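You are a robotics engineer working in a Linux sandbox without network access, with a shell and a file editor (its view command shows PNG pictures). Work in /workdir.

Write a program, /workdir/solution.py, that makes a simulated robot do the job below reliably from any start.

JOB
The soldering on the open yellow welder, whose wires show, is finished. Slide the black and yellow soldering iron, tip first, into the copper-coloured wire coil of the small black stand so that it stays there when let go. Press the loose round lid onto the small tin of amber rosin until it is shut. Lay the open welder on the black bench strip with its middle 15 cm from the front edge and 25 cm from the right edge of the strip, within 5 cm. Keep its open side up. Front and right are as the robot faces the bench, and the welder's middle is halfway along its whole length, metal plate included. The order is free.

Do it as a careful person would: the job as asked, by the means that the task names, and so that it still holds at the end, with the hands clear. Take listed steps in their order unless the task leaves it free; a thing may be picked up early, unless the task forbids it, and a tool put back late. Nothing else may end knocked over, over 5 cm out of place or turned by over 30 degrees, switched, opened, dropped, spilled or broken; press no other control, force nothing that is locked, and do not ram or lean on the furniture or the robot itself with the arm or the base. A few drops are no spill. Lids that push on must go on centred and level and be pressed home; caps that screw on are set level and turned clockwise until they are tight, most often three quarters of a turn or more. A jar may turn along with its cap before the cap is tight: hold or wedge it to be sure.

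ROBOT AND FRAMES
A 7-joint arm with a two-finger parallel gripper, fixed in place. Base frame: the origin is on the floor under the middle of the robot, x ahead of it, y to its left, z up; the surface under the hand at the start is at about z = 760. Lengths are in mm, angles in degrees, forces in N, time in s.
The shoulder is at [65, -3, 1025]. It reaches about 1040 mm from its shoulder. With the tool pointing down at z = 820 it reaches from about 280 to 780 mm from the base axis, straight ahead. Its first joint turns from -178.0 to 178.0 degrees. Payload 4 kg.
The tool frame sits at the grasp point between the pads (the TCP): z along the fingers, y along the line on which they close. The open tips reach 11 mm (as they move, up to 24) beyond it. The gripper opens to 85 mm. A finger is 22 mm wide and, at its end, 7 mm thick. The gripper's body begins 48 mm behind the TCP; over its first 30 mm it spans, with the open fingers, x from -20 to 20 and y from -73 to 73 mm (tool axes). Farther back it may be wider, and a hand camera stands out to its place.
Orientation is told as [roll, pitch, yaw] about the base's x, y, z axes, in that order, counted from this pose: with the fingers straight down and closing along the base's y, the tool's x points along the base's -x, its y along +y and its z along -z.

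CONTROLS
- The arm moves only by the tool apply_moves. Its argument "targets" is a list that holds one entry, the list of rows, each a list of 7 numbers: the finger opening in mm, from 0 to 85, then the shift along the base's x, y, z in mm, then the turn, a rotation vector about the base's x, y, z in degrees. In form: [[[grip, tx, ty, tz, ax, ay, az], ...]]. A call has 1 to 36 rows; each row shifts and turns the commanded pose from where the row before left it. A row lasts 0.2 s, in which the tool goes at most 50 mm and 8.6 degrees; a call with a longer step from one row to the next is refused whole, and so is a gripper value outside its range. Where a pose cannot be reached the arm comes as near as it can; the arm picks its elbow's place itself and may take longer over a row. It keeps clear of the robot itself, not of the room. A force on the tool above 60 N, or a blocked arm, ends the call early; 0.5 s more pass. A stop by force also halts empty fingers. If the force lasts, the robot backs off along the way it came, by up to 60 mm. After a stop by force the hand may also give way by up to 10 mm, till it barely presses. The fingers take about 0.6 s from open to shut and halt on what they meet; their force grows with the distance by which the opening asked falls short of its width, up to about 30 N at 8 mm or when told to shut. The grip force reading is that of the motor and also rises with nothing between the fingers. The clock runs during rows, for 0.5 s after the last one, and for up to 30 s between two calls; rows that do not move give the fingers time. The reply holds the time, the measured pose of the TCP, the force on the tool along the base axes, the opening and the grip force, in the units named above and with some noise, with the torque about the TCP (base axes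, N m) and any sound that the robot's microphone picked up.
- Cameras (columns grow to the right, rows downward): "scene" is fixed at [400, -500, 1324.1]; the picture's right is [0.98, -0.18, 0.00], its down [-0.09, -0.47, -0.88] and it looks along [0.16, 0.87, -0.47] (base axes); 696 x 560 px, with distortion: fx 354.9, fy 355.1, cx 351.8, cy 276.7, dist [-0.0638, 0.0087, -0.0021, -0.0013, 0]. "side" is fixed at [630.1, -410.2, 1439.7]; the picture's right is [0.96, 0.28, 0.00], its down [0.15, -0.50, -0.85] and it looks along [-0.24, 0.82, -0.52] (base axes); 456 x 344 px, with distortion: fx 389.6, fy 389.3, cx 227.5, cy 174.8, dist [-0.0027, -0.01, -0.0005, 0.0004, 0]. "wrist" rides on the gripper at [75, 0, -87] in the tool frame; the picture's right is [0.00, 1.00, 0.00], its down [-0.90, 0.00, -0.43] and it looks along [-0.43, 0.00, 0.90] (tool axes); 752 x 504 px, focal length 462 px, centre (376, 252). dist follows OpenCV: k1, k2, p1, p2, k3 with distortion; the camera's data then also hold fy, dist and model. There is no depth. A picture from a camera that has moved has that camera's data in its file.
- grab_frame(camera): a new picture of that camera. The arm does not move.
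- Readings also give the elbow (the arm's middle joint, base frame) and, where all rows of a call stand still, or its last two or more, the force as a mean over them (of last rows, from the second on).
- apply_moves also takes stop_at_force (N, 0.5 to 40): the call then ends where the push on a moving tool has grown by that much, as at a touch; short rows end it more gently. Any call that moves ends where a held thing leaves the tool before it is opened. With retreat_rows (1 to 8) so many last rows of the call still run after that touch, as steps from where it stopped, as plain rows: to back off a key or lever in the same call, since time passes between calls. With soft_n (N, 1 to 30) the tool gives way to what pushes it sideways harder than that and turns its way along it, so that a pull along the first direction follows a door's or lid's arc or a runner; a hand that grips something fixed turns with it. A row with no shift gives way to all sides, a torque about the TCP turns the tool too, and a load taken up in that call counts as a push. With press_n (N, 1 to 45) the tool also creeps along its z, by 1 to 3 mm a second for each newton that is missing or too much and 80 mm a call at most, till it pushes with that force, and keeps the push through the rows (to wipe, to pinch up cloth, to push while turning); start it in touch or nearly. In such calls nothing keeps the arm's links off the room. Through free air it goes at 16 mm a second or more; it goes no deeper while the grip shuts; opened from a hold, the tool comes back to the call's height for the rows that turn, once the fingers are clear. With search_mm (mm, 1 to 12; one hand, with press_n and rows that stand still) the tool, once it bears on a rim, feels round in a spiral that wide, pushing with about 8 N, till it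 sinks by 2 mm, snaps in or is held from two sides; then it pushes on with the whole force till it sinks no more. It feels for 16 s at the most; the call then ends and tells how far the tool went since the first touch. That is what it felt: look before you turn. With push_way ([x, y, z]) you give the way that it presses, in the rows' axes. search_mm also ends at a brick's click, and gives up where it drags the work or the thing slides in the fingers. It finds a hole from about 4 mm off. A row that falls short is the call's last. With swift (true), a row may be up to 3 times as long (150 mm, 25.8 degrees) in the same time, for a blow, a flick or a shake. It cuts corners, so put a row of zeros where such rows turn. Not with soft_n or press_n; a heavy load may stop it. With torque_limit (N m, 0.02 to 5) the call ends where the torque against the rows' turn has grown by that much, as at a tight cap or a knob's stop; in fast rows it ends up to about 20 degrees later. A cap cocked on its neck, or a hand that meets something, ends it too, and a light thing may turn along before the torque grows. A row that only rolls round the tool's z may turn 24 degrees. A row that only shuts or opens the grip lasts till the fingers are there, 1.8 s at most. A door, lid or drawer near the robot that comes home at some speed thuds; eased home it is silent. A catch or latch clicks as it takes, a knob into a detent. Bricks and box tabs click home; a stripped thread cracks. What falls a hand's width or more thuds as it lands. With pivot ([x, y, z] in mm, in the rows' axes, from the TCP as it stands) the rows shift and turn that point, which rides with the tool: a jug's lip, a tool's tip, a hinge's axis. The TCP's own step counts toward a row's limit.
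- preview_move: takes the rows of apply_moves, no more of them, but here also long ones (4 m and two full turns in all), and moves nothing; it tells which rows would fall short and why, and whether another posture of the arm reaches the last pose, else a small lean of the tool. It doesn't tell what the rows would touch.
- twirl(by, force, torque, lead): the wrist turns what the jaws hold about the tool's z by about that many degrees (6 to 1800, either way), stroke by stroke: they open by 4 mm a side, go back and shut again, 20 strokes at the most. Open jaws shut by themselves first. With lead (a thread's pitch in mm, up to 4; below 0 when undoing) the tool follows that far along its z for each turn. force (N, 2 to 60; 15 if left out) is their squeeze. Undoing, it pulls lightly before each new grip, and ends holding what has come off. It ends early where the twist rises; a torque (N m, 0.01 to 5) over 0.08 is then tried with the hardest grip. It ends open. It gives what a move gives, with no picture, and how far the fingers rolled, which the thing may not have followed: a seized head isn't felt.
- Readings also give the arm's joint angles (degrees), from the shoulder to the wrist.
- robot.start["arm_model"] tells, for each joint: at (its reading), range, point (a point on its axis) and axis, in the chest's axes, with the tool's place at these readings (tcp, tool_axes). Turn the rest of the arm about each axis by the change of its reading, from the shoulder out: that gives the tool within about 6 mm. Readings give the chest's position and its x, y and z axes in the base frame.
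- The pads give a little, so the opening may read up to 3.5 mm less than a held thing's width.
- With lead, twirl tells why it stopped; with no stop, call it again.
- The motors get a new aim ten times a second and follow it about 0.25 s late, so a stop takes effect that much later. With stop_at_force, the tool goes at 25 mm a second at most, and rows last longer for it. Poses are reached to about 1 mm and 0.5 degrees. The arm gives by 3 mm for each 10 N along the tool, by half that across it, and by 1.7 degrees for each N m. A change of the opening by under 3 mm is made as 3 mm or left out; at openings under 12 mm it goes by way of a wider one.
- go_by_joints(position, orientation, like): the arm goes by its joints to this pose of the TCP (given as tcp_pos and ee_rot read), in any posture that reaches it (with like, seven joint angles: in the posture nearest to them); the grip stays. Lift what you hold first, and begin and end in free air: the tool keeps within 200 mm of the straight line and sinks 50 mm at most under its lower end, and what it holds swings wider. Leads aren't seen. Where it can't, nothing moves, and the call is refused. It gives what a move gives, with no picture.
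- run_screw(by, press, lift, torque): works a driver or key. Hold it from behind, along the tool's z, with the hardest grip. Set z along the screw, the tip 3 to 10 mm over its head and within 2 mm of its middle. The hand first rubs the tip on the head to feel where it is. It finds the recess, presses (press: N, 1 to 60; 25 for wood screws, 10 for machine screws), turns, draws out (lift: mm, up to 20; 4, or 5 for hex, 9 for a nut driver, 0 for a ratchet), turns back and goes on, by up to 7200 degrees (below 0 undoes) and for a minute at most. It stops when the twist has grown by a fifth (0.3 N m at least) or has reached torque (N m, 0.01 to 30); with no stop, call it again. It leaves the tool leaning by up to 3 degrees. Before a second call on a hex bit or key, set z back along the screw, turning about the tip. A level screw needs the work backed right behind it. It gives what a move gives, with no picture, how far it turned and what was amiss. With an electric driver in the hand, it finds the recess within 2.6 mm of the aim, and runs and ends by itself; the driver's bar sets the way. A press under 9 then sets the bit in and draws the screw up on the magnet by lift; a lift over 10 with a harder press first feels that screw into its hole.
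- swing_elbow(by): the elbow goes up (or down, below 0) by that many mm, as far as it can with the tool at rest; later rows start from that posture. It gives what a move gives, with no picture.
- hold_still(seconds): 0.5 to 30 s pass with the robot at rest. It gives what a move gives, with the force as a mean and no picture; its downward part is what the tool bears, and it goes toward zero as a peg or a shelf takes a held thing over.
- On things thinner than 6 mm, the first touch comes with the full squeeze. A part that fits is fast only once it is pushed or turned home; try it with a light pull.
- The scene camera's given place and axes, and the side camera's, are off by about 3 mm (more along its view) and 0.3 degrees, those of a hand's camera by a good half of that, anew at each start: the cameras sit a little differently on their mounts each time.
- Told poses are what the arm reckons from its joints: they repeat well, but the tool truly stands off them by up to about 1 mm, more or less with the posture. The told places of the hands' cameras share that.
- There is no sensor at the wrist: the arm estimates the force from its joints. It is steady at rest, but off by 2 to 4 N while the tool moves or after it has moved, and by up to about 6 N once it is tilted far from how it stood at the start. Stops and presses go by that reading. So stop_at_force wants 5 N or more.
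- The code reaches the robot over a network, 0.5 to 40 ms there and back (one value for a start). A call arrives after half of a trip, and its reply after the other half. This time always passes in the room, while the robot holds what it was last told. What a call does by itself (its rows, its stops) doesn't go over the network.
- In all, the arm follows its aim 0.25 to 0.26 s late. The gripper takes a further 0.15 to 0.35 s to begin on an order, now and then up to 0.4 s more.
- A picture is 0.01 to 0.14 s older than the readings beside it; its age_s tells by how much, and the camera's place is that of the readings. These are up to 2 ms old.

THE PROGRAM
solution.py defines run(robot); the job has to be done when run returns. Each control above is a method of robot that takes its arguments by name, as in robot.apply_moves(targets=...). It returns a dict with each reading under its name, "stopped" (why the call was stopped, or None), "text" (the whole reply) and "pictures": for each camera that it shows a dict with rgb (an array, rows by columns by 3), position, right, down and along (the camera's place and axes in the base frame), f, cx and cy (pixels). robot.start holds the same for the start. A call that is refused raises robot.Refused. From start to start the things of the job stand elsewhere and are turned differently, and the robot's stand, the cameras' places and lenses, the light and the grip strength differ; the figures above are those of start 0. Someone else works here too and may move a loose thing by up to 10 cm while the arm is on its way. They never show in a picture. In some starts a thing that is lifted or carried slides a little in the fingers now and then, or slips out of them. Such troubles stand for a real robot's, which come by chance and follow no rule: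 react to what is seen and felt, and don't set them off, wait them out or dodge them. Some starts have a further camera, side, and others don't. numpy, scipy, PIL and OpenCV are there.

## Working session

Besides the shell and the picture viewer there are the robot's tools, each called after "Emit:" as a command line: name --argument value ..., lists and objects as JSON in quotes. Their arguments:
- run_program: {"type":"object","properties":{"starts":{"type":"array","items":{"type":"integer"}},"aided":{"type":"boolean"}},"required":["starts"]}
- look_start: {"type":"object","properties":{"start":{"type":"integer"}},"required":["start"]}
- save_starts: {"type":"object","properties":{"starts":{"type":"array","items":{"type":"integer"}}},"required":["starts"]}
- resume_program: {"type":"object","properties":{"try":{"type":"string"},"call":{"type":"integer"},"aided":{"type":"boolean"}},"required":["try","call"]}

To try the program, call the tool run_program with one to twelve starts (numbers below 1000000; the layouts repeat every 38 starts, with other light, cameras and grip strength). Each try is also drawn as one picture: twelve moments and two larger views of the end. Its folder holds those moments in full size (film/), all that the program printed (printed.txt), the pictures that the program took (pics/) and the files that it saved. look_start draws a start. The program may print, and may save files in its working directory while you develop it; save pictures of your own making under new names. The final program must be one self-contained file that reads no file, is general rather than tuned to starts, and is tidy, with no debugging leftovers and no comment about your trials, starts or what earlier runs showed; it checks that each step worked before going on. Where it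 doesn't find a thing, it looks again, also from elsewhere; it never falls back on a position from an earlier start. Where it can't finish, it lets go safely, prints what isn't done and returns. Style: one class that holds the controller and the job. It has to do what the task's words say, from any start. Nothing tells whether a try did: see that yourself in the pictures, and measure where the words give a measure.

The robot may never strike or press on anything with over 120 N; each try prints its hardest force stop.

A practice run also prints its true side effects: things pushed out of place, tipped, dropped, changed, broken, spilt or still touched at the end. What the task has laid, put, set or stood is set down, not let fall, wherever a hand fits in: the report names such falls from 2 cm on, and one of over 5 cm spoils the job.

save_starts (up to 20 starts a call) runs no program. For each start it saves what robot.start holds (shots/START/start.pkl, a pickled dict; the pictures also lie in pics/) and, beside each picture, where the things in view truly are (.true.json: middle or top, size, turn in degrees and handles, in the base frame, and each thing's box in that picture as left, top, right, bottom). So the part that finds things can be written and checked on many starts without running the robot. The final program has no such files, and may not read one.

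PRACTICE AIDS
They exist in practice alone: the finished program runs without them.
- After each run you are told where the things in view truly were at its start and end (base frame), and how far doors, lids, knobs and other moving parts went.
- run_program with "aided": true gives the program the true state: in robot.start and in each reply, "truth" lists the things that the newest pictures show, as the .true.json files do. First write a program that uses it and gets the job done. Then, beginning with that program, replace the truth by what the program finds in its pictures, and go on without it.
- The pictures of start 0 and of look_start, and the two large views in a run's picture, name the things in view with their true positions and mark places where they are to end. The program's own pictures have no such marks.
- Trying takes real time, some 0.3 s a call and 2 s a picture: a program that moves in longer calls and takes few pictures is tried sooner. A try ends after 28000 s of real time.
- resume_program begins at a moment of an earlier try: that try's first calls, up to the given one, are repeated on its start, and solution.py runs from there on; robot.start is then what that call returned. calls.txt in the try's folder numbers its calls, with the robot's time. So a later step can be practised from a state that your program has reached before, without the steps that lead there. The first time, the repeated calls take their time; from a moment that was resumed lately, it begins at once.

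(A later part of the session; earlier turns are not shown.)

View /workdir/pics/a.png

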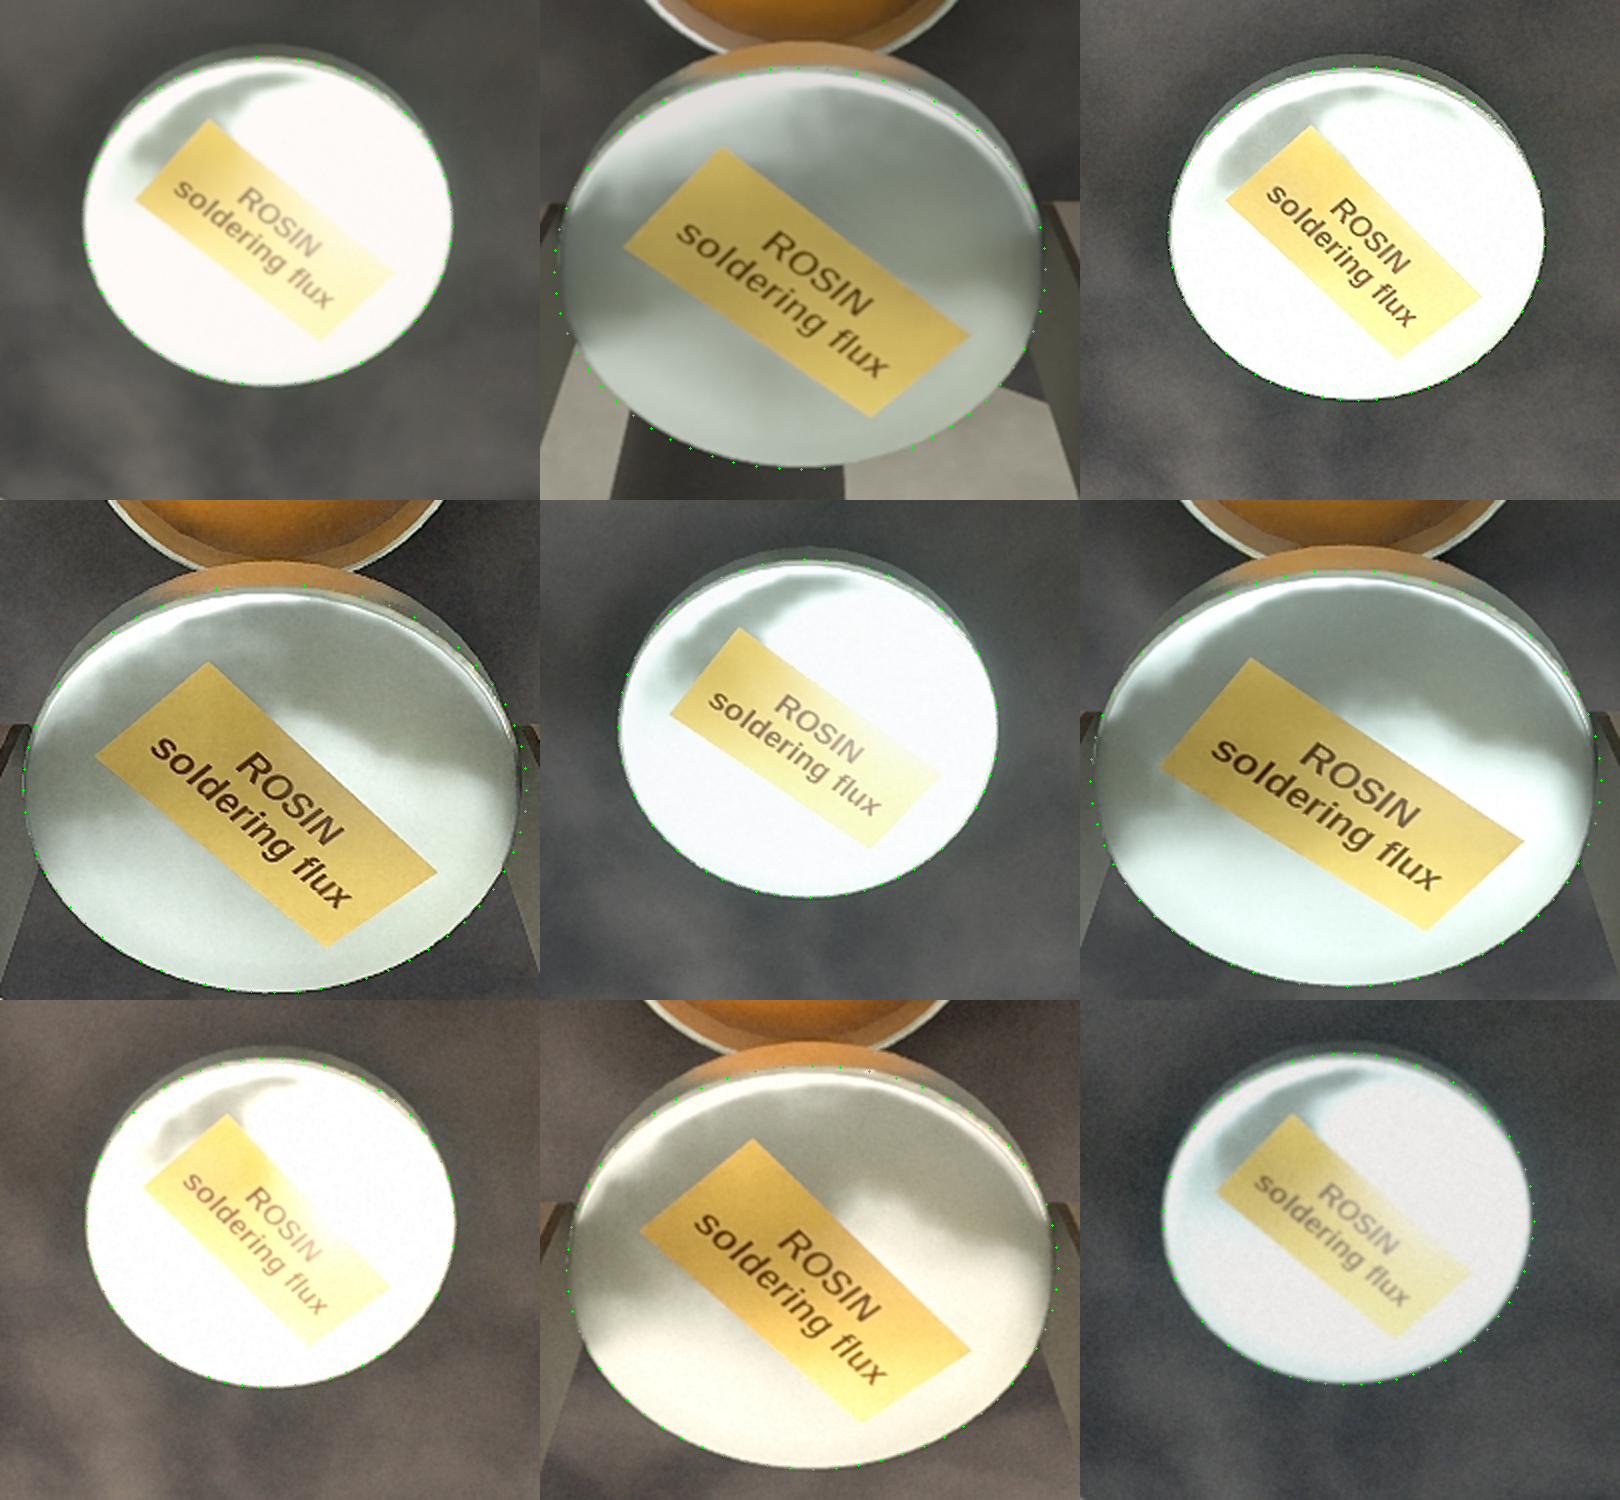

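```bash
cd /workdir/dev; wc main.py; sed -n 1,420p main.py
```

```text
  983  5734 48857 main.py
"""Shut the rosin tin, stow the soldering iron and lay the open welder on the bench strip.

Everything is found with the wrist camera: colour patterns give rough places, and outlines
fitted to the picture's edges give exact ones. The pose of a thing is the array
[x, y, z, azimuth, elevation] of its origin and its long axis, in mm and degrees.
"""
import itertools

import cv2
import numpy as np
from scipy.ndimage import gaussian_filter1d, map_coordinates
from scipy.optimize import least_squares
from scipy.spatial.distance import cdist
from scipy.spatial.transform import Rotation

X, Y, UP = np.eye(3)
BENCH = 760.0


# ---------------------------------------------------------------- geometry

def unit(vector):
    return vector / np.linalg.norm(vector)


def heading(azimuth):
    return np.array([np.cos(np.radians(azimuth)), np.sin(np.radians(azimuth)), 0.0])


def azimuth_of(vector):
    return np.degrees(np.arctan2(vector[1], vector[0]))


def wrap(angle):
    return (angle + 180) % 360 - 180


def apart(a, b):
    """Level distance between two points or poses."""
    return np.hypot(a[0] - b[0], a[1] - b[1])


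def ramp(value, low, high):
    return np.clip((value - low) / (high - low), 0, 1)


def axes_of(pose):
    """Axes of one pose, or of an array of poses."""
    return Rotation.from_euler("ZY", pose[..., 3:] * [1, -1], degrees=True).as_matrix()


def placed(pose, points):
    """Points of a thing's own frame in the base frame."""
    return pose[:3] + np.asarray(points) @ axes_of(pose).T


def hand_axes(azimuth, tilt):
    """Tool axes with the camera towards azimuth and the fingers swung that way by tilt."""
    return axes_of(np.array([0, 0, 0, azimuth, tilt])) * [1, -1, -1]


def lattice(*values):
    return np.array(list(itertools.product(*values)), float)


def arc(centre, first, second, radius, start=0, end=354, count=60):
    angles = np.radians(np.linspace(start, end, count))[:, None]
    return centre + radius * (np.cos(angles) * first + np.sin(angles) * second)


def facing(pose, eye):
    """A thing's long axis, the direction across it towards the eye, and the third one."""
    along = axes_of(pose)[:, 0]
    side = unit(np.cross(along, eye - pose[:3]))
    return along, np.cross(side, along), side


# ---------------------------------------------------------------- the robot

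SHOULDER = np.array([60.0, 0.0, 1025.0])
WRIST_TO_TCP = 309.5
WRIST_REACH = 726.0
FINGER_SHADE = np.array([[160, 300], [222, 300], [232, 378], [170, 504], [0, 504], [0, 440]])
PAD_EDGES = [np.linspace([x, side * y0, z0], [x, side * y1, z1], 12)
             for side in (-1, 1)
             for x, y0, z0, y1, z1 in ((11, 44.13, -24, 44.13, 4), (11, 49.24, -24, 49.24, 4),
                                       (11, 45, 7.86, 48.5, 7.86), (11, 45, -26.16, 48.5, -26.16),
                                       (-11, 42.64, -22, 42.64, 2))]


def hand_points(opening):
    """Points on the fingers, the knuckles and the camera, in the tool frame."""
    y = opening / 2 + 4
    return np.vstack([lattice((-10, 0, 10), (-y, y), (14, 0, -14, -28)),
                      lattice((-18, 0, 18), np.linspace(-y - 26, y + 26, 9), (-48, -70)),
                      lattice((50, 70, 90), (-40, -20, 0, 20, 40), (-78,))])


# ---------------------------------------------------------------- the things
# Origins: the middle of the lid's top and of the tin's rim; the iron's axis where the yellow
# meets the collar (x to the tip); the middle of the coil's mouth (x into the coil); the
# middle of the welder's outline (x from the metal plate to the handle).

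LID_RADIUS, TIN_RADIUS, SHUT_HEIGHT = 32.4, 30.0, 23.0
IRON_TIP, IRON_COLLAR, IRON_GRIP = 103.5, 15.5, -37.0
COIL_SLOPE = -35.0
WELDER_AXIS = 28.5
GOAL_FROM_FRONT, GOAL_FROM_RIGHT = 150.0, 250.0

# Height of the origin and elevation of the long axis when the thing rests on the bench.
RESTING = {"lid": (8.0, 0.0), "tin": (20.0, 0.0), "rim": (20.0, 0.0), "iron": (13.0, 1.6),
           "stand": (76.0, COIL_SLOPE), "welder": (26.0, 0.0)}


def disc(radius, z=0.0):
    """Points just inside and just outside of a level circle."""
    return [np.vstack([arc(z * UP, X, Y, radius + way * gap, 0, 337.5, 16) for gap in (2, 6)])
            for way in (-1, 1)]


def band(x0, x1, half0, half1, y=0.0, z=0.0, bulge=0.0, ends=(0, 1)):
    """Points just inside and just outside of a tapering band along x, flat or bulging."""
    sets = []
    for way in (-1, 1):
        points = []
        for gap in (2 * way, 4.5 * way):
            for k in np.linspace(0.15, 0.85, 2 + int((x1 - x0) / 25)):
                half = half0 + k * (half1 - half0) + gap
                points += [(x0 + k * (x1 - x0), y + side * half, z) for side in (-1, 1)]
            for end in ends:
                x, half = ((x0 - gap, half0), (x1 + gap, half1))[end]
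                points += [(x, y + k * half, z + 0.9 * bulge * half) for k in (-0.4, 0.4)]
        sets.append(np.array(points))
    return sets


# A pattern lists (colour, points that have it, points that do not).
PATTERNS = {
    "lid": [("pale", disc(LID_RADIUS)[0], disc(LID_RADIUS + 1, -4)[1])],
    "tin": [("amber", disc(28, -3)[0], disc(TIN_RADIUS)[1])],
    "rim": [("light", disc(TIN_RADIUS, -2)[0], disc(TIN_RADIUS + 1, -4)[1])],
    "iron": [("yellow", *band(-25.6, 0, 9.7, 13, bulge=1)),
             ("yellow", *band(-82, -62, 10, 10.5, bulge=1)),
             ("bronze", *band(20, IRON_TIP, 5.8, 4.8, ends=(1,)))],
    "stand": [("copper", arc(X, UP, Y, 12.5, 0, 337.5, 16),
               np.vstack([arc(-X, UP, Y, radius, 80, 280, 9) for radius in (18, 22)])),
              ("copper", *band(12, 72, 12.3, 8.3, bulge=1, ends=(1,)))],
    "welder": [("yellow", *band(5, 52, 59.5, 59.5, y=-1.5, z=1)),
               ("yellow", *band(56, 157, 16, 16, y=WELDER_AXIS, z=6, ends=(1,))),
               ("dark", lattice((-4,), range(4, 56, 7), (23,)),
                lattice((-34, 26), range(4, 56, 7), (6,))),
               ("light", lattice((-115, -80, -65), (18, 28, 38), (-5,)),
                lattice((-133, -131, -98, -96), (27, 29), (-6,)))],
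}


def circle_outline(radius):
    return lambda pose, eye: [placed(pose, arc(0, X, Y, radius))]


def iron_outline(pose, eye):
    """The borders of the yellow bands, the flanks of handle and shaft, and the tip."""
    along, front, side = facing(pose, eye)
    curves = [arc(pose[:3] + x * along, front, side, radius, -65, 65, 20)
              for x, radius in ((0, 12.8), (-25.6, 10.35), (-61.95, 10.5))]
    for x0, x1, radius, count in ((-68, -64, 10.5, 4), (-24, -17, 10.35, 6), (-4, -1.5, 12.8, 4),
                                  (28, 66, 5.3, 16), (85, 92, 4.5, 4)):
        graze = np.degrees(np.arccos(radius / ((eye - pose[:3]) @ front)))
        for point in arc(pose[:3], front, side, radius, -graze, graze, 2):
            curves.append(np.linspace(point + x0 * along, point + x1 * along, count))
    nose = pose[:3] + (IRON_TIP - 2.7) * along
    return curves + [arc(nose, unit(np.cross(side, nose - eye)), side, 2.7, -50, 50, 9)]


def mouth_outline(pose, eye):
    """The edges of the ring at the mouth of the coil."""
    along, front, side = facing(pose, eye)
    return [arc(pose[:3], front, side, 15.4, 60, 300, 40), arc(pose[:3], front, side, 9.1, count=40),
            arc(pose[:3] + 4.8 * along, front, side, 15.4, -80, 80, 20)]


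# The outline of a thing, and the picture channels in which it shows.
OUTLINES = {"lid": (circle_outline(LID_RADIUS), ("grey",)),
            "rim": (circle_outline(TIN_RADIUS), ("grey",)),
            "iron": (iron_outline, ("warmth",)),
            "stand": (mouth_outline, ("grey", "warmth"))}


class BenchJob:
    """The controller and the job. A step that does not work raises RuntimeError."""

    def __init__(self, robot):
        self.robot = robot
        self.opening = 85.0
        self.camera_shift = np.zeros(3)     # correction of the wrist camera's place, tool frame
        self.strip = None                   # (azimuth to the back, front edge, back edge)
        self.right_edge = None
        self.seen = {}                      # name: pose in which it was last seen or left
        self.held = None                    # name of the thing in the fingers
        self.grasp = None                   # the tool's place and axes in the held thing's frame
        self.snapped = False
        self.lid_pressed = False
        self.note(robot.start)

    # ------------------------------------------------------------ pictures

    def view_of(self, picture):
        """A picture as colour maps, balanced on its dark parts, with its camera's data."""
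        rgb = picture["rgb"].astype(np.float32)
        grey = rgb.mean(2)
        low, high = np.percentile(grey, (5, 25))
        rgb /= rgb[(grey >= low) & (grey <= high)].mean(0)
        red, green, blue = cv2.split(cv2.GaussianBlur(rgb, (0, 0), 1.0))
        level = (red + green + blue) / 3
        redness = (red - green) / (red + green + 0.2)
        light, yellow = ramp(level, 2.0, 2.8), ramp(green - blue, 0.6, 1.2)
        amber = ramp(red - blue, 0.8, 1.6) * ramp(redness, 0.04, 0.10)
        copper = (1 - yellow) * ramp(redness, 0.05, 0.11)
        clear = np.ones(grey.shape, np.float32)
        cv2.fillPoly(clear, [FINGER_SHADE.astype(np.int32)], 0)
        return dict(
            eye=picture["position"] + self.axes @ self.camera_shift, tcp=self.tcp, tool=self.axes,
            axes=np.column_stack([picture["right"], picture["down"], picture["along"]]),
            focal=picture["f"], centre=np.array([picture["cx"], picture["cy"]]) - 0.5,
            clear=clear * clear[:, ::-1], grey=rgb.mean(2), warmth=rgb[..., 0] - rgb[..., 2],
            light=light, dark=1 - ramp(level, 1.6, 2.6), yellow=yellow, amber=amber,
            pale=light * (1 - amber) * (1 - ramp(green - blue, 1.4, 2.0)),
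            bronze=(1 - yellow) * ramp(redness, 0.02, 0.06),
            copper=cv2.morphologyEx(copper, cv2.MORPH_CLOSE, np.ones((7, 7), np.uint8)))

    def look(self):
        return self.view_of(self.robot.grab_frame(camera="wrist")["pictures"]["wrist"])

    @staticmethod
    def pixels(view, points):
        local = (points - view["eye"]) @ view["axes"]
        return view["centre"] + view["focal"] * local[..., :2] / np.maximum(local[..., 2:], 1.0)

    @staticmethod
    def sample(image, pixels, outside=0.0):
        return map_coordinates(image, [pixels[..., 1], pixels[..., 0]], order=1, cval=outside)

    def colour_at(self, views, colour, points):
        """The mean of a colour map over the views that show each point; NaN where none does."""
        total = weight = 0.0
        for view in views:
            pixels = self.pixels(view, points)
            clear = self.sample(view["clear"], pixels)
            total, weight = total + clear * self.sample(view[colour], pixels), weight + clear
        return total / np.where(weight > 0.5, weight, np.nan)

    def search(self, views, name, centre, radius):
        """The best pose of a thing resting on the bench near centre, or None."""
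        cell, border = 3.0, 56
        height, elevation = RESTING[name]
        size = 2 * int(radius / cell) + 1
        offsets = cell * (np.arange(size + 2 * border) - size // 2 - border)
        ground = np.stack(np.meshgrid(centre[0] + offsets, centre[1] + offsets, BENCH + height,
                                      indexing="ij"), -1)[:, :, 0]
        layers = {}

        def mean_map(colour, points):
            total = np.zeros((size, size), np.float32)
            for i, j, k in np.round(points / [cell, cell, 6]).astype(int) + [border, border, 0]:
                if (colour, k) not in layers:
                    layers[colour, k] = np.nan_to_num(self.colour_at(views, colour, ground + 6 * k * UP))
                total += layers[colour, k][i:i + size, j:j + size]
            return total / len(points)

        best, best_score = None, 0.0
        for azimuth in (0,) if name in ("lid", "tin", "rim") else range(0, 360, 5):
            turn = axes_of(np.array([0, 0, 0, azimuth, elevation])).T
            score = np.prod([np.maximum(mean_map(colour, inside @ turn)
                                        - mean_map(colour, outside @ turn), 0.01)
                             for colour, inside, outside in PATTERNS[name]], axis=0)
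            i, j = np.unravel_index(score.argmax(), score.shape)
            if score[i, j] > best_score:
                best_score = score[i, j]
                best = np.r_[ground[i + border, j + border], azimuth, elevation]
        pose, score = self.match(views, name, best, (4, 4, 0, 5, 0))
        self.last_score = score
        return pose if score > 0.42 else None

    def match(self, views, name, pose, spans):
        """The pose near the given one that suits the pattern best, and its score from 0 to 1.

        The spans bound the change forwards, sideways, upwards, in azimuth and in elevation.
        """
        level = axes_of(pose * [1, 1, 1, 1, 0])
        for scale in (1, 0.4, 0.15):
            steps = lattice(*[np.linspace(-span, span, 7) * scale if span else (0,) for span in spans])
            poses = pose + np.hstack([steps[:, :3] @ level.T, steps[:, 3:]])
            turns = axes_of(poses).transpose(0, 2, 1)
            contrasts = []
            for colour, *sets in PATTERNS[name]:
                values = [self.colour_at(views, colour, poses[:, None, :3] + points @ turns)
                          for points in sets]
                inside, outside = [np.nansum(v, 1) / np.maximum(np.isfinite(v).sum(1), v.shape[1] / 3)
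                                   for v in values]
                if np.isfinite(values[0][len(poses) // 2]).mean() > 0.3:
                    contrasts.append(np.maximum(inside - outside, 0.01))
            if 2 * len(contrasts) < len(PATTERNS[name]):
                return pose, 0.0
            scores = np.prod(contrasts, axis=0) ** (1 / len(contrasts))
            pose = poses[scores >= 0.995 * scores.max()].mean(0)
        return pose, scores.max()

    def traced(self, view, curves):
        """The points of the curves in the picture, with their tangents and normals."""
        lines = [self.pixels(view, curve) for curve in curves]
        tangents = np.vstack([np.gradient(line, axis=0) for line in lines])
        tangents /= np.linalg.norm(tangents, axis=1, keepdims=True) + 1e-9
        return np.vstack(lines), tangents, tangents[:, ::-1] * [-1, 1]

    def edge_scores(self, view, curves, shifts):
        """For each shift of the curves, how strong the edges are on which they then lie."""
        normals = self.traced(view, curves)[2]
        down, right = np.gradient(cv2.GaussianBlur(view["grey"], (0, 0), 1.2))
        pixels = self.pixels(view, np.vstack(curves) + shifts[:, None])
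        slope = self.sample(right, pixels) * normals[:, 0] + self.sample(down, pixels) * normals[:, 1]
        return np.minimum(np.abs(slope), 0.18).mean(1)

    def edges_near(self, view, channels, curves, reach):
        """For each point of the curves: the edge within reach pixels, its normal and weight."""
        points, tangents, normals = self.traced(view, curves)
        offsets = np.arange(-reach - 1, reach + 1.1, 0.5)
        probes = points[:, None] + offsets[:, None] * normals[:, None]
        energy = 0.0
        for channel in channels:
            profile = np.mean([self.sample(view[channel], probes + k * tangents[:, None], np.nan)
                               for k in (-1.5, 0, 1.5)], axis=0)
            energy = energy + gaussian_filter1d(profile, 1.5, order=1, mode="nearest") ** 2
        slope = np.nan_to_num(np.sqrt(energy))
        peak = (slope * np.exp(-0.5 * (offsets / reach) ** 2))[:, 2:-2].argmax(1) + 2
        before, at, after = (slope[np.arange(len(points)), peak + k] for k in (-1, 0, 1))
        fine = np.clip((before - after) / np.minimum(before - 2 * at + after, -1e-9), -2, 2) / 4
        return points + (offsets[peak] + fine)[:, None] * normals, normals, np.minimum(at / 0.045, 1)

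    def misses(self, view, curves, edges):
        found, normals, weights = edges
        return ((self.pixels(view, np.vstack(curves)) - found) * normals).sum(1) * weights

    def fit(self, views, name, guess, doubt, reaches=(10, 6, 3, 2, 2)):
        """Fit a thing's outline; doubt tells how far each number of the guess may be off.

        Returns the pose and the share of the visible outline that lies on an edge.
        """
        outline, channels = OUTLINES[name]

        def errors(pose, edges):
            return np.concatenate([self.misses(view, outline(pose, view["eye"]), found)
                                   for view, found in zip(views, edges)])

        def cost(pose, edges, scale):
            error = errors(pose, edges) / scale
            return np.r_[np.sign(error) * np.sqrt(np.log1p(error ** 2)), (pose - guess) / doubt]

        pose = guess
        for reach in reaches:
            edges = [self.edges_near(view, channels, outline(pose, view["eye"]), reach) for view in views]
            pose = least_squares(cost, pose, args=(edges, reach / 4), max_nfev=30).x
        weights = np.concatenate([found[2] for found in edges])
        hits = (weights > 0.8) & (np.abs(errors(pose, edges)) < 1.0)
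        return pose, hits.sum() / max((weights > 0).sum(), len(weights) / 2)

    def fit_circle(self, view, name, guess):
        """Fit the lid's top or the tin's rim, level at the guessed height and near the guess."""
        shifts = lattice(*[np.arange(-14, 14, 0.35)] * 2, (0,))
        shift = shifts[self.edge_scores(view, OUTLINES[name][0](guess, view["eye"]), shifts).argmax()]
        return self.fit([view], name, guess + np.r_[shift, 0, 0], (3, 3, 0.1, 0.01, 0.01), (2, 2))

    def calibrate(self, views):
        """Correct the wrist camera's place by where the open finger pads show."""
        pads = [[view["tcp"] + edge @ view["tool"].T for edge in PAD_EDGES] for view in views]
        shifts = lattice(*[np.arange(-span, span, 0.6) for span in (5.5, 5.5, 7)])
        scores = sum(self.edge_scores(view, curves, -shifts @ view["tool"].T)
                     for view, curves in zip(views, pads))
        shift = shifts[scores.argmax()]

        def shifted(by):
            return [dict(view, eye=view["eye"] + view["tool"] @ by) for view in views]

        def errors(by, edges):
            return np.concatenate([self.misses(*each) for each in zip(shifted(by), pads, edges)])

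        for _ in range(2):
            edges = [self.edges_near(view, ("grey",), curves, 2) for view, curves in zip(shifted(shift), pads)]
            shift = least_squares(errors, shift, args=(edges,), loss="soft_l1", f_scale=0.3).x
        self.camera_shift = self.camera_shift + shift

    # ------------------------------------------------------------ motion

    @staticmethod
    def require(condition, trouble):
        if not condition:
            raise RuntimeError(trouble)

    def note(self, reply):
        """Take over the readings of a reply."""
        self.tcp = np.array(reply["tcp_pos"], float)
        self.axes = Rotation.from_euler("xyz", reply["ee_rot"], degrees=True).as_matrix() * [-1, 1, -1]
        self.aim = self.tcp, self.axes
        self.width = reply["gripper_width"]
        self.snapped |= "snap" in str(reply.get("heard"))
        return reply

    def run_rows(self, rows, **options):
        rows = [[float(value) for value in (self.opening, *row)] for row in rows]
        return self.note(self.robot.apply_moves(targets=[rows], **options))

    @staticmethod
    def change(start, end):
        """The shift and the turn from one tool pose to another."""
        return np.r_[end[0] - start[0], Rotation.from_matrix(end[1] @ start[1].T).as_rotvec(degrees=True)]

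    def move(self, tcp, axes, step=40.0, touch=None):
        """Go in a straight line. With touch (N), stop at a touch; tells whether there was one."""
        change = self.change(self.aim, (tcp, axes))
        count = 1 + int(max(np.linalg.norm(change[:3]) / step, np.linalg.norm(change[3:]) / 7.5))
        rows = [change / count] * count + [np.zeros(6)]
```

```bash
cd /workdir/dev; sed -n 420,700p main.py
```

```text
        rows = [change / count] * count + [np.zeros(6)]
        options = {"stop_at_force": touch} if touch else {}
        for first in range(0, len(rows), 36):
            reply = self.run_rows(rows[first:first + 36], **options)
            self.check_hold(reply)
            if reply["stopped"]:
                self.require(touch, "the arm met something")
                return True
        miss = self.change((tcp, axes), self.aim)
        if any(key.startswith("out of reach") for key in reply):
            self.aim = tcp, axes
            self.require(np.linalg.norm(miss) < 4, "a pose was out of reach")
        elif np.linalg.norm(miss) < 2.5:
            # Most of a small miss is the arm's scatter rather than an offset of the commanded pose.
            self.aim = tcp + miss[:3] / 3, Rotation.from_rotvec(miss[3:] / 3, degrees=True).as_matrix() @ axes
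        return False

    def feel(self, tcp, axes, step):
        """Move until a touch. The force reading jumps as the arm sets off, so it has to repeat."""
        return self.move(tcp, axes, step, touch=7) and self.move(tcp, axes, min(step, 2), touch=11)

    def settle(self, tcp, axes, tolerance):
        """Trim the pose until the TCP is over the given one to within the tolerance."""
        for _ in range(8):
            self.move(tcp, axes, 15)
            if apart(tcp, self.tcp) < tolerance and abs(tcp[2] - self.tcp[2]) < 1:
                break

    def rise(self, height):
        if self.tcp[2] < BENCH + height - 5:
            self.move(np.r_[self.tcp[:2], BENCH + height], self.axes, 25)

    def press_down(self, force, rows):
        self.run_rows(np.zeros((rows, 6)), press_n=force, push_way=[0, 0, -1])

    def set_opening(self, opening):
        self.opening = opening
        self.run_rows(np.zeros((1, 6)))

    def reachable(self, *poses):
        rows = [[float(value) for value in (self.opening, *self.change(start, end))]
                for start, end in zip((self.aim, *poses), poses)]
        return not self.robot.preview_move(targets=[rows]).get("would fall short")

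    @staticmethod
    def wrist_offset(tcp, axes):
        return tcp - WRIST_TO_TCP * axes[:, 2] - SHOULDER

    def look_from(self, eye, azimuth, tilt):
        """Take a picture with the empty hand from about there, with the elbow up."""
        axes = hand_axes(azimuth, tilt)
        tcp = eye - axes @ [75, 0, -87]
        wrist = self.wrist_offset(tcp, axes)
        outward, radius = azimuth_of(wrist), np.hypot(*wrist[:2])
        farthest = np.sqrt((WRIST_REACH - 25) ** 2 - wrist[2] ** 2)
        tcp = tcp + heading(outward) * (np.clip(radius, 240, farthest) - radius)
        if self.opening < 85:
            self.set_opening(85)
        if self.tcp[2] < BENCH + 150:
            inward = -heading(azimuth_of(self.tcp - SHOULDER))
            stretched = np.linalg.norm(self.wrist_offset(self.tcp, self.axes)) > 650
            self.move(np.r_[self.tcp[:2], BENCH + 170] + 40 * stretched * inward, self.axes)
        angles = Rotation.from_matrix(axes * [-1, 1, -1]).as_euler("xyz", degrees=True)
        posture = [float(outward), 15, 0, 100, 0, 50, float(wrap(azimuth - outward))]
        try:
            reply = self.note(self.robot.go_by_joints(position=tcp.tolist(), orientation=angles.tolist(),
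                                                      like=posture))
            self.require(not reply["stopped"], "the arm met something")
            self.run_rows(np.zeros((1, 6)))
        except self.robot.Refused:
            self.move(tcp, axes)
        return self.look()

    # ------------------------------------------------------------ finding things

    def on_bench(self, right, back, height=0.0):
        """The point so far to the right of the robot and behind the strip's front edge."""
        azimuth, front, _ = self.strip
        return right * heading(azimuth - 90) + (front + back) * heading(azimuth) + (BENCH + height) * UP

    def find_strip(self, views):
        """The strip as two long parallel edges with the dark between them, or None."""
        cell = 3.0
        span = np.arange(-1000, 1000, cell)
        ground = np.stack(np.meshgrid(span, span, BENCH, indexing="ij"), -1)[:, :, 0]
        grey = np.log(np.clip(self.colour_at(views, "grey", ground), 0.9, 3))
        slopes = np.nan_to_num(np.stack(np.gradient(grey), -1))
        strong = np.linalg.norm(slopes, axis=-1) > 0.1
        points, slopes = ground[strong][:, :2], slopes[strong]
        best, best_score = None, 10.0
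        for azimuth in np.arange(-135, 135, 0.25):
            normal = heading(azimuth)[:2]
            steps = np.histogram(points @ normal, 330, (0, 330 * cell), weights=slopes @ normal)[0]
            steps = np.convolve(steps, [1, 1.1, 1], "same")
            front = steps[:220].argmin()
            back = front + 50 + steps[front + 50:front + 135].argmax()
            score = np.sqrt(max(-steps[front], 0) * max(steps[back], 0))
            if score > best_score:
                best, best_score = (azimuth, cell * (front + 0.5), cell * (back + 0.5)), score
        self.last_score = best_score
        return best

    def find_right_edge(self):
        """Look along the strip at a slant, so that it hides the dark frame below its end."""
        azimuth, front, back = self.strip
        for start in (60, 160, 280, -100):
            view = self.look_from(self.on_bench(start, (back - front) / 2, 340), azimuth - 70, 55)
            rights = np.arange(start + 120, start + 620, 2.0)
            ground = np.array([self.on_bench(rights[:, None], behind)
                               for behind in np.linspace(15, back - front - 15, 40)])
            grey = np.log(np.clip(self.colour_at([view], "grey", ground), 0.5, 3))
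            steps = np.nan_to_num(grey[:, 4:] - grey[:, :-4])
            across = np.percentile(steps, 45, axis=0)
            self.last_score = across.max()
            if across.max() > 0.2:
                first = np.argmax(across > max(0.2, 0.4 * across.max()))
                return rights[first + 2 + across[first:first + 6].argmax()]
        raise RuntimeError("the right edge of the strip was not found")

    def survey(self, behind, stagger=0.0):
        """Look along the bench and note where the things of the job lie."""
        azimuth, views = self.strip[0], []
        for right in (270, 30, -210, -450):
            eye = self.on_bench(right + stagger, behind, 440)
            views.append(self.look_from(eye, azimuth + wrap(azimuth_of(eye) - azimuth) / 3, 28))
        for name in ("lid", "tin", "iron", "stand", "welder"):
            pose = self.search(views, name, self.on_bench(-90, 180), 680)
            if pose is not None:
                self.seen[name] = pose
        return views

    def find_bench(self):
        if self.strip is not None:
            return
        start, views = azimuth_of(self.tcp - SHOULDER), []
        for turn, radius in ((0, 500), (-30, 540), (30, 540), (-70, 500), (70, 500)):
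            eye = np.r_[SHOULDER[:2], BENCH + 440] + radius * heading(start + turn)
            views.append(self.look_from(eye, start + turn, 24))
            self.strip = self.find_strip(views)
            if self.strip is not None:
                break
        self.require(self.strip is not None, "the black strip was not found")
        views = self.survey(130)
        self.strip = self.find_strip(views) or self.strip
        self.calibrate(views)

    def look_at(self, point, lean=6.0, height=310.0):
        """A picture of a place; lean moves the camera from above it towards the front."""
        azimuth = self.strip[0] + wrap(azimuth_of(point) - self.strip[0]) / 3
        eye = np.r_[point[:2], BENCH + height] - height * np.tan(np.radians(lean)) * heading(azimuth)
        return self.look_from(eye, azimuth, lean + 18)

    def locate(self, name):
        """Look closely at a thing where it was last seen, else search the bench for it."""
        for behind in (None, 260, 130, 340) if name == "welder" else (None, 50, 130, 240):
            if behind is not None:
                self.survey(behind, 0 if behind == 130 else -80)
            for lean in (6, 14, -6):
                if name not in self.seen:
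                    break
                view = self.look_at(self.seen[name], lean)
                pose = self.search([view], name, self.seen[name], 170)
                if pose is not None:
                    centred = apart(pose, self.seen[name]) < 35
                    self.seen[name] = pose
                    if centred:
                        return pose, view
            self.seen.pop(name, None)
        raise RuntimeError(f"the {name} was not found")

    # ------------------------------------------------------------ handling things

    @staticmethod
    def points_of(name, pose):
        return placed(pose, np.vstack([inside for _, inside, _ in PATTERNS[name]]))

    def clearance(self, points, *ignored):
        """The distance from these points to the nearest other thing of the job."""
        return min([cdist(points, self.points_of(name, pose)).min()
                    for name, pose in self.seen.items() if name not in ignored], default=np.inf)

    def choose(self, poses, *ignored):
        """The first of these tool poses that is clear of other things and can be come down to."""
        def crowding(pose):
            return -min(self.clearance(pose[0] + hand_points(self.opening) @ pose[1].T, *ignored), 18)

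        for tcp, axes in sorted(poses, key=crowding):
            if (crowding((tcp, axes)) < -6 and np.linalg.norm(self.wrist_offset(tcp, axes)) < WRIST_REACH
                    and self.reachable((tcp + 60 * UP, axes), (tcp, axes))):
                return tcp, axes
        raise RuntimeError(f"the hand cannot get at the {ignored[0]}")

    def hover(self, tcp, axes, above):
        """Bring the empty hand over a tool pose, keeping above the things on the bench."""
        self.move(np.r_[tcp[:2], max(BENCH + 125, tcp[2] + above)], axes)
        self.move(tcp + above * UP, axes, 25)

    def take(self, name, pose, tcp, axes, widths):
        """Come down round a thing and grip it; its width tells whether that worked."""
        self.feel(tcp, axes, 5)
        self.require(self.tcp[2] < tcp[2] + 3, f"a finger came down on something at the {name}")
        self.set_opening(0)
        self.require(widths[0] < self.width < widths[1], f"the fingers missed the {name}")
        self.held, self.held_width, self.seen[name] = name, self.width, pose
        self.hold_as(pose)

    def hold_as(self, pose):
        """Note that the held thing now has this pose."""
        inverse = axes_of(pose).T
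        self.grasp = inverse @ (self.tcp - pose[:3]), inverse @ self.axes

    def held_pose(self):
        axes = self.axes @ self.grasp[1].T
        return np.r_[self.tcp - axes @ self.grasp[0], azimuth_of(axes[:, 0]),
                     np.degrees(np.arcsin(axes[2, 0]))]

    def tool_for(self, pose, lift=0.0):
        """The tool pose that gives the held thing this pose, or one so much higher."""
        return placed(pose, self.grasp[0]) + lift * UP, axes_of(pose) @ self.grasp[1]

    def carry(self, pose, lift=0.0, step=20.0):
        self.move(*self.tool_for(pose, lift), step)

    def check_hold(self, reply):
        if self.held and (self.width < self.held_width - 8 or "left the tool" in str(reply["stopped"])):
            name, self.held = self.held, None
            self.seen[name] = np.r_[self.held_pose()[:2], self.seen[name][2:]]
            raise RuntimeError(f"the {name} slipped out of the fingers")

    def release(self):
        self.held = None
        self.set_opening(min(85, self.width + 28))
        self.move(self.tcp + 55 * UP, self.axes, 15)

    def free_place(self, name, wanted):
        """The resting pose on the strip nearest to the wanted one that is clear of other things."""
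        azimuth, front, back = self.strip
        height, elevation = RESTING[name]
        for shift in sorted(lattice(*[range(-240, 241, 20)] * 2), key=np.linalg.norm):
            pose = np.r_[wanted[:2] + shift, BENCH + height, wanted[3], elevation]
            points = self.points_of(name, pose)
            depths = points @ heading(azimuth)
            if (front + 25 < depths.min() and depths.max() < back - 10 and 400 < apart(pose, SHOULDER) < 690
                    and self.clearance(points, name) > 45):
                return pose
        return np.r_[wanted[:2], BENCH + height, wanted[3], elevation]

    def lay_down(self, pose):
        """Carry the held thing over a resting pose, lower it until it touches, and let go."""
        self.carry(pose, max(self.held_pose()[2] - pose[2], 15))
        self.feel(*self.tool_for(pose, -1.5), 4)
        self.seen[self.held] = pose
        self.release()

    def let_go(self):
        """After a step that failed: set down what is held and take the hand away."""
        try:
            if self.held:
                self.lay_down(self.free_place(self.held, self.seen[self.held]))
        except (RuntimeError, self.robot.Refused):
            if self.held:
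                self.feel(np.r_[self.tcp[:2], BENCH + 15], self.axes, 5)
                self.release()
        self.rise(100)

    # ------------------------------------------------------------ the tin

    def poses_over(self, centre, depth, tilts):
        """Tool poses that put the finger ends, depth beyond the TCP, round or on a point."""
        outward, poses = azimuth_of(centre - SHOULDER), []
        for tilt, turn in itertools.product(tilts, (0, -30, 30, -60, 60, -90, 90)):
            axes = hand_axes(outward + turn, tilt)
            poses.append((centre - axes @ [-min(tilt / 2, 8), 0, depth] + tilt / 15 * UP, axes))
        return poses

    def measure_lid(self):
        """The lid's pose with its height and slope, from a wide and a near picture."""
        rough, wide = self.locate("lid")
        near = self.look_at(rough, -20, 240)
        guess, score = self.match([wide, near], "lid", np.r_[rough[:3] + 9 * UP, 0, 0], (6, 6, 15, 0, 0))
        fits = [self.fit([wide, near], "lid", np.r_[guess[:3], azimuth, 0], (5, 5, 5, 0.01, 3))
```

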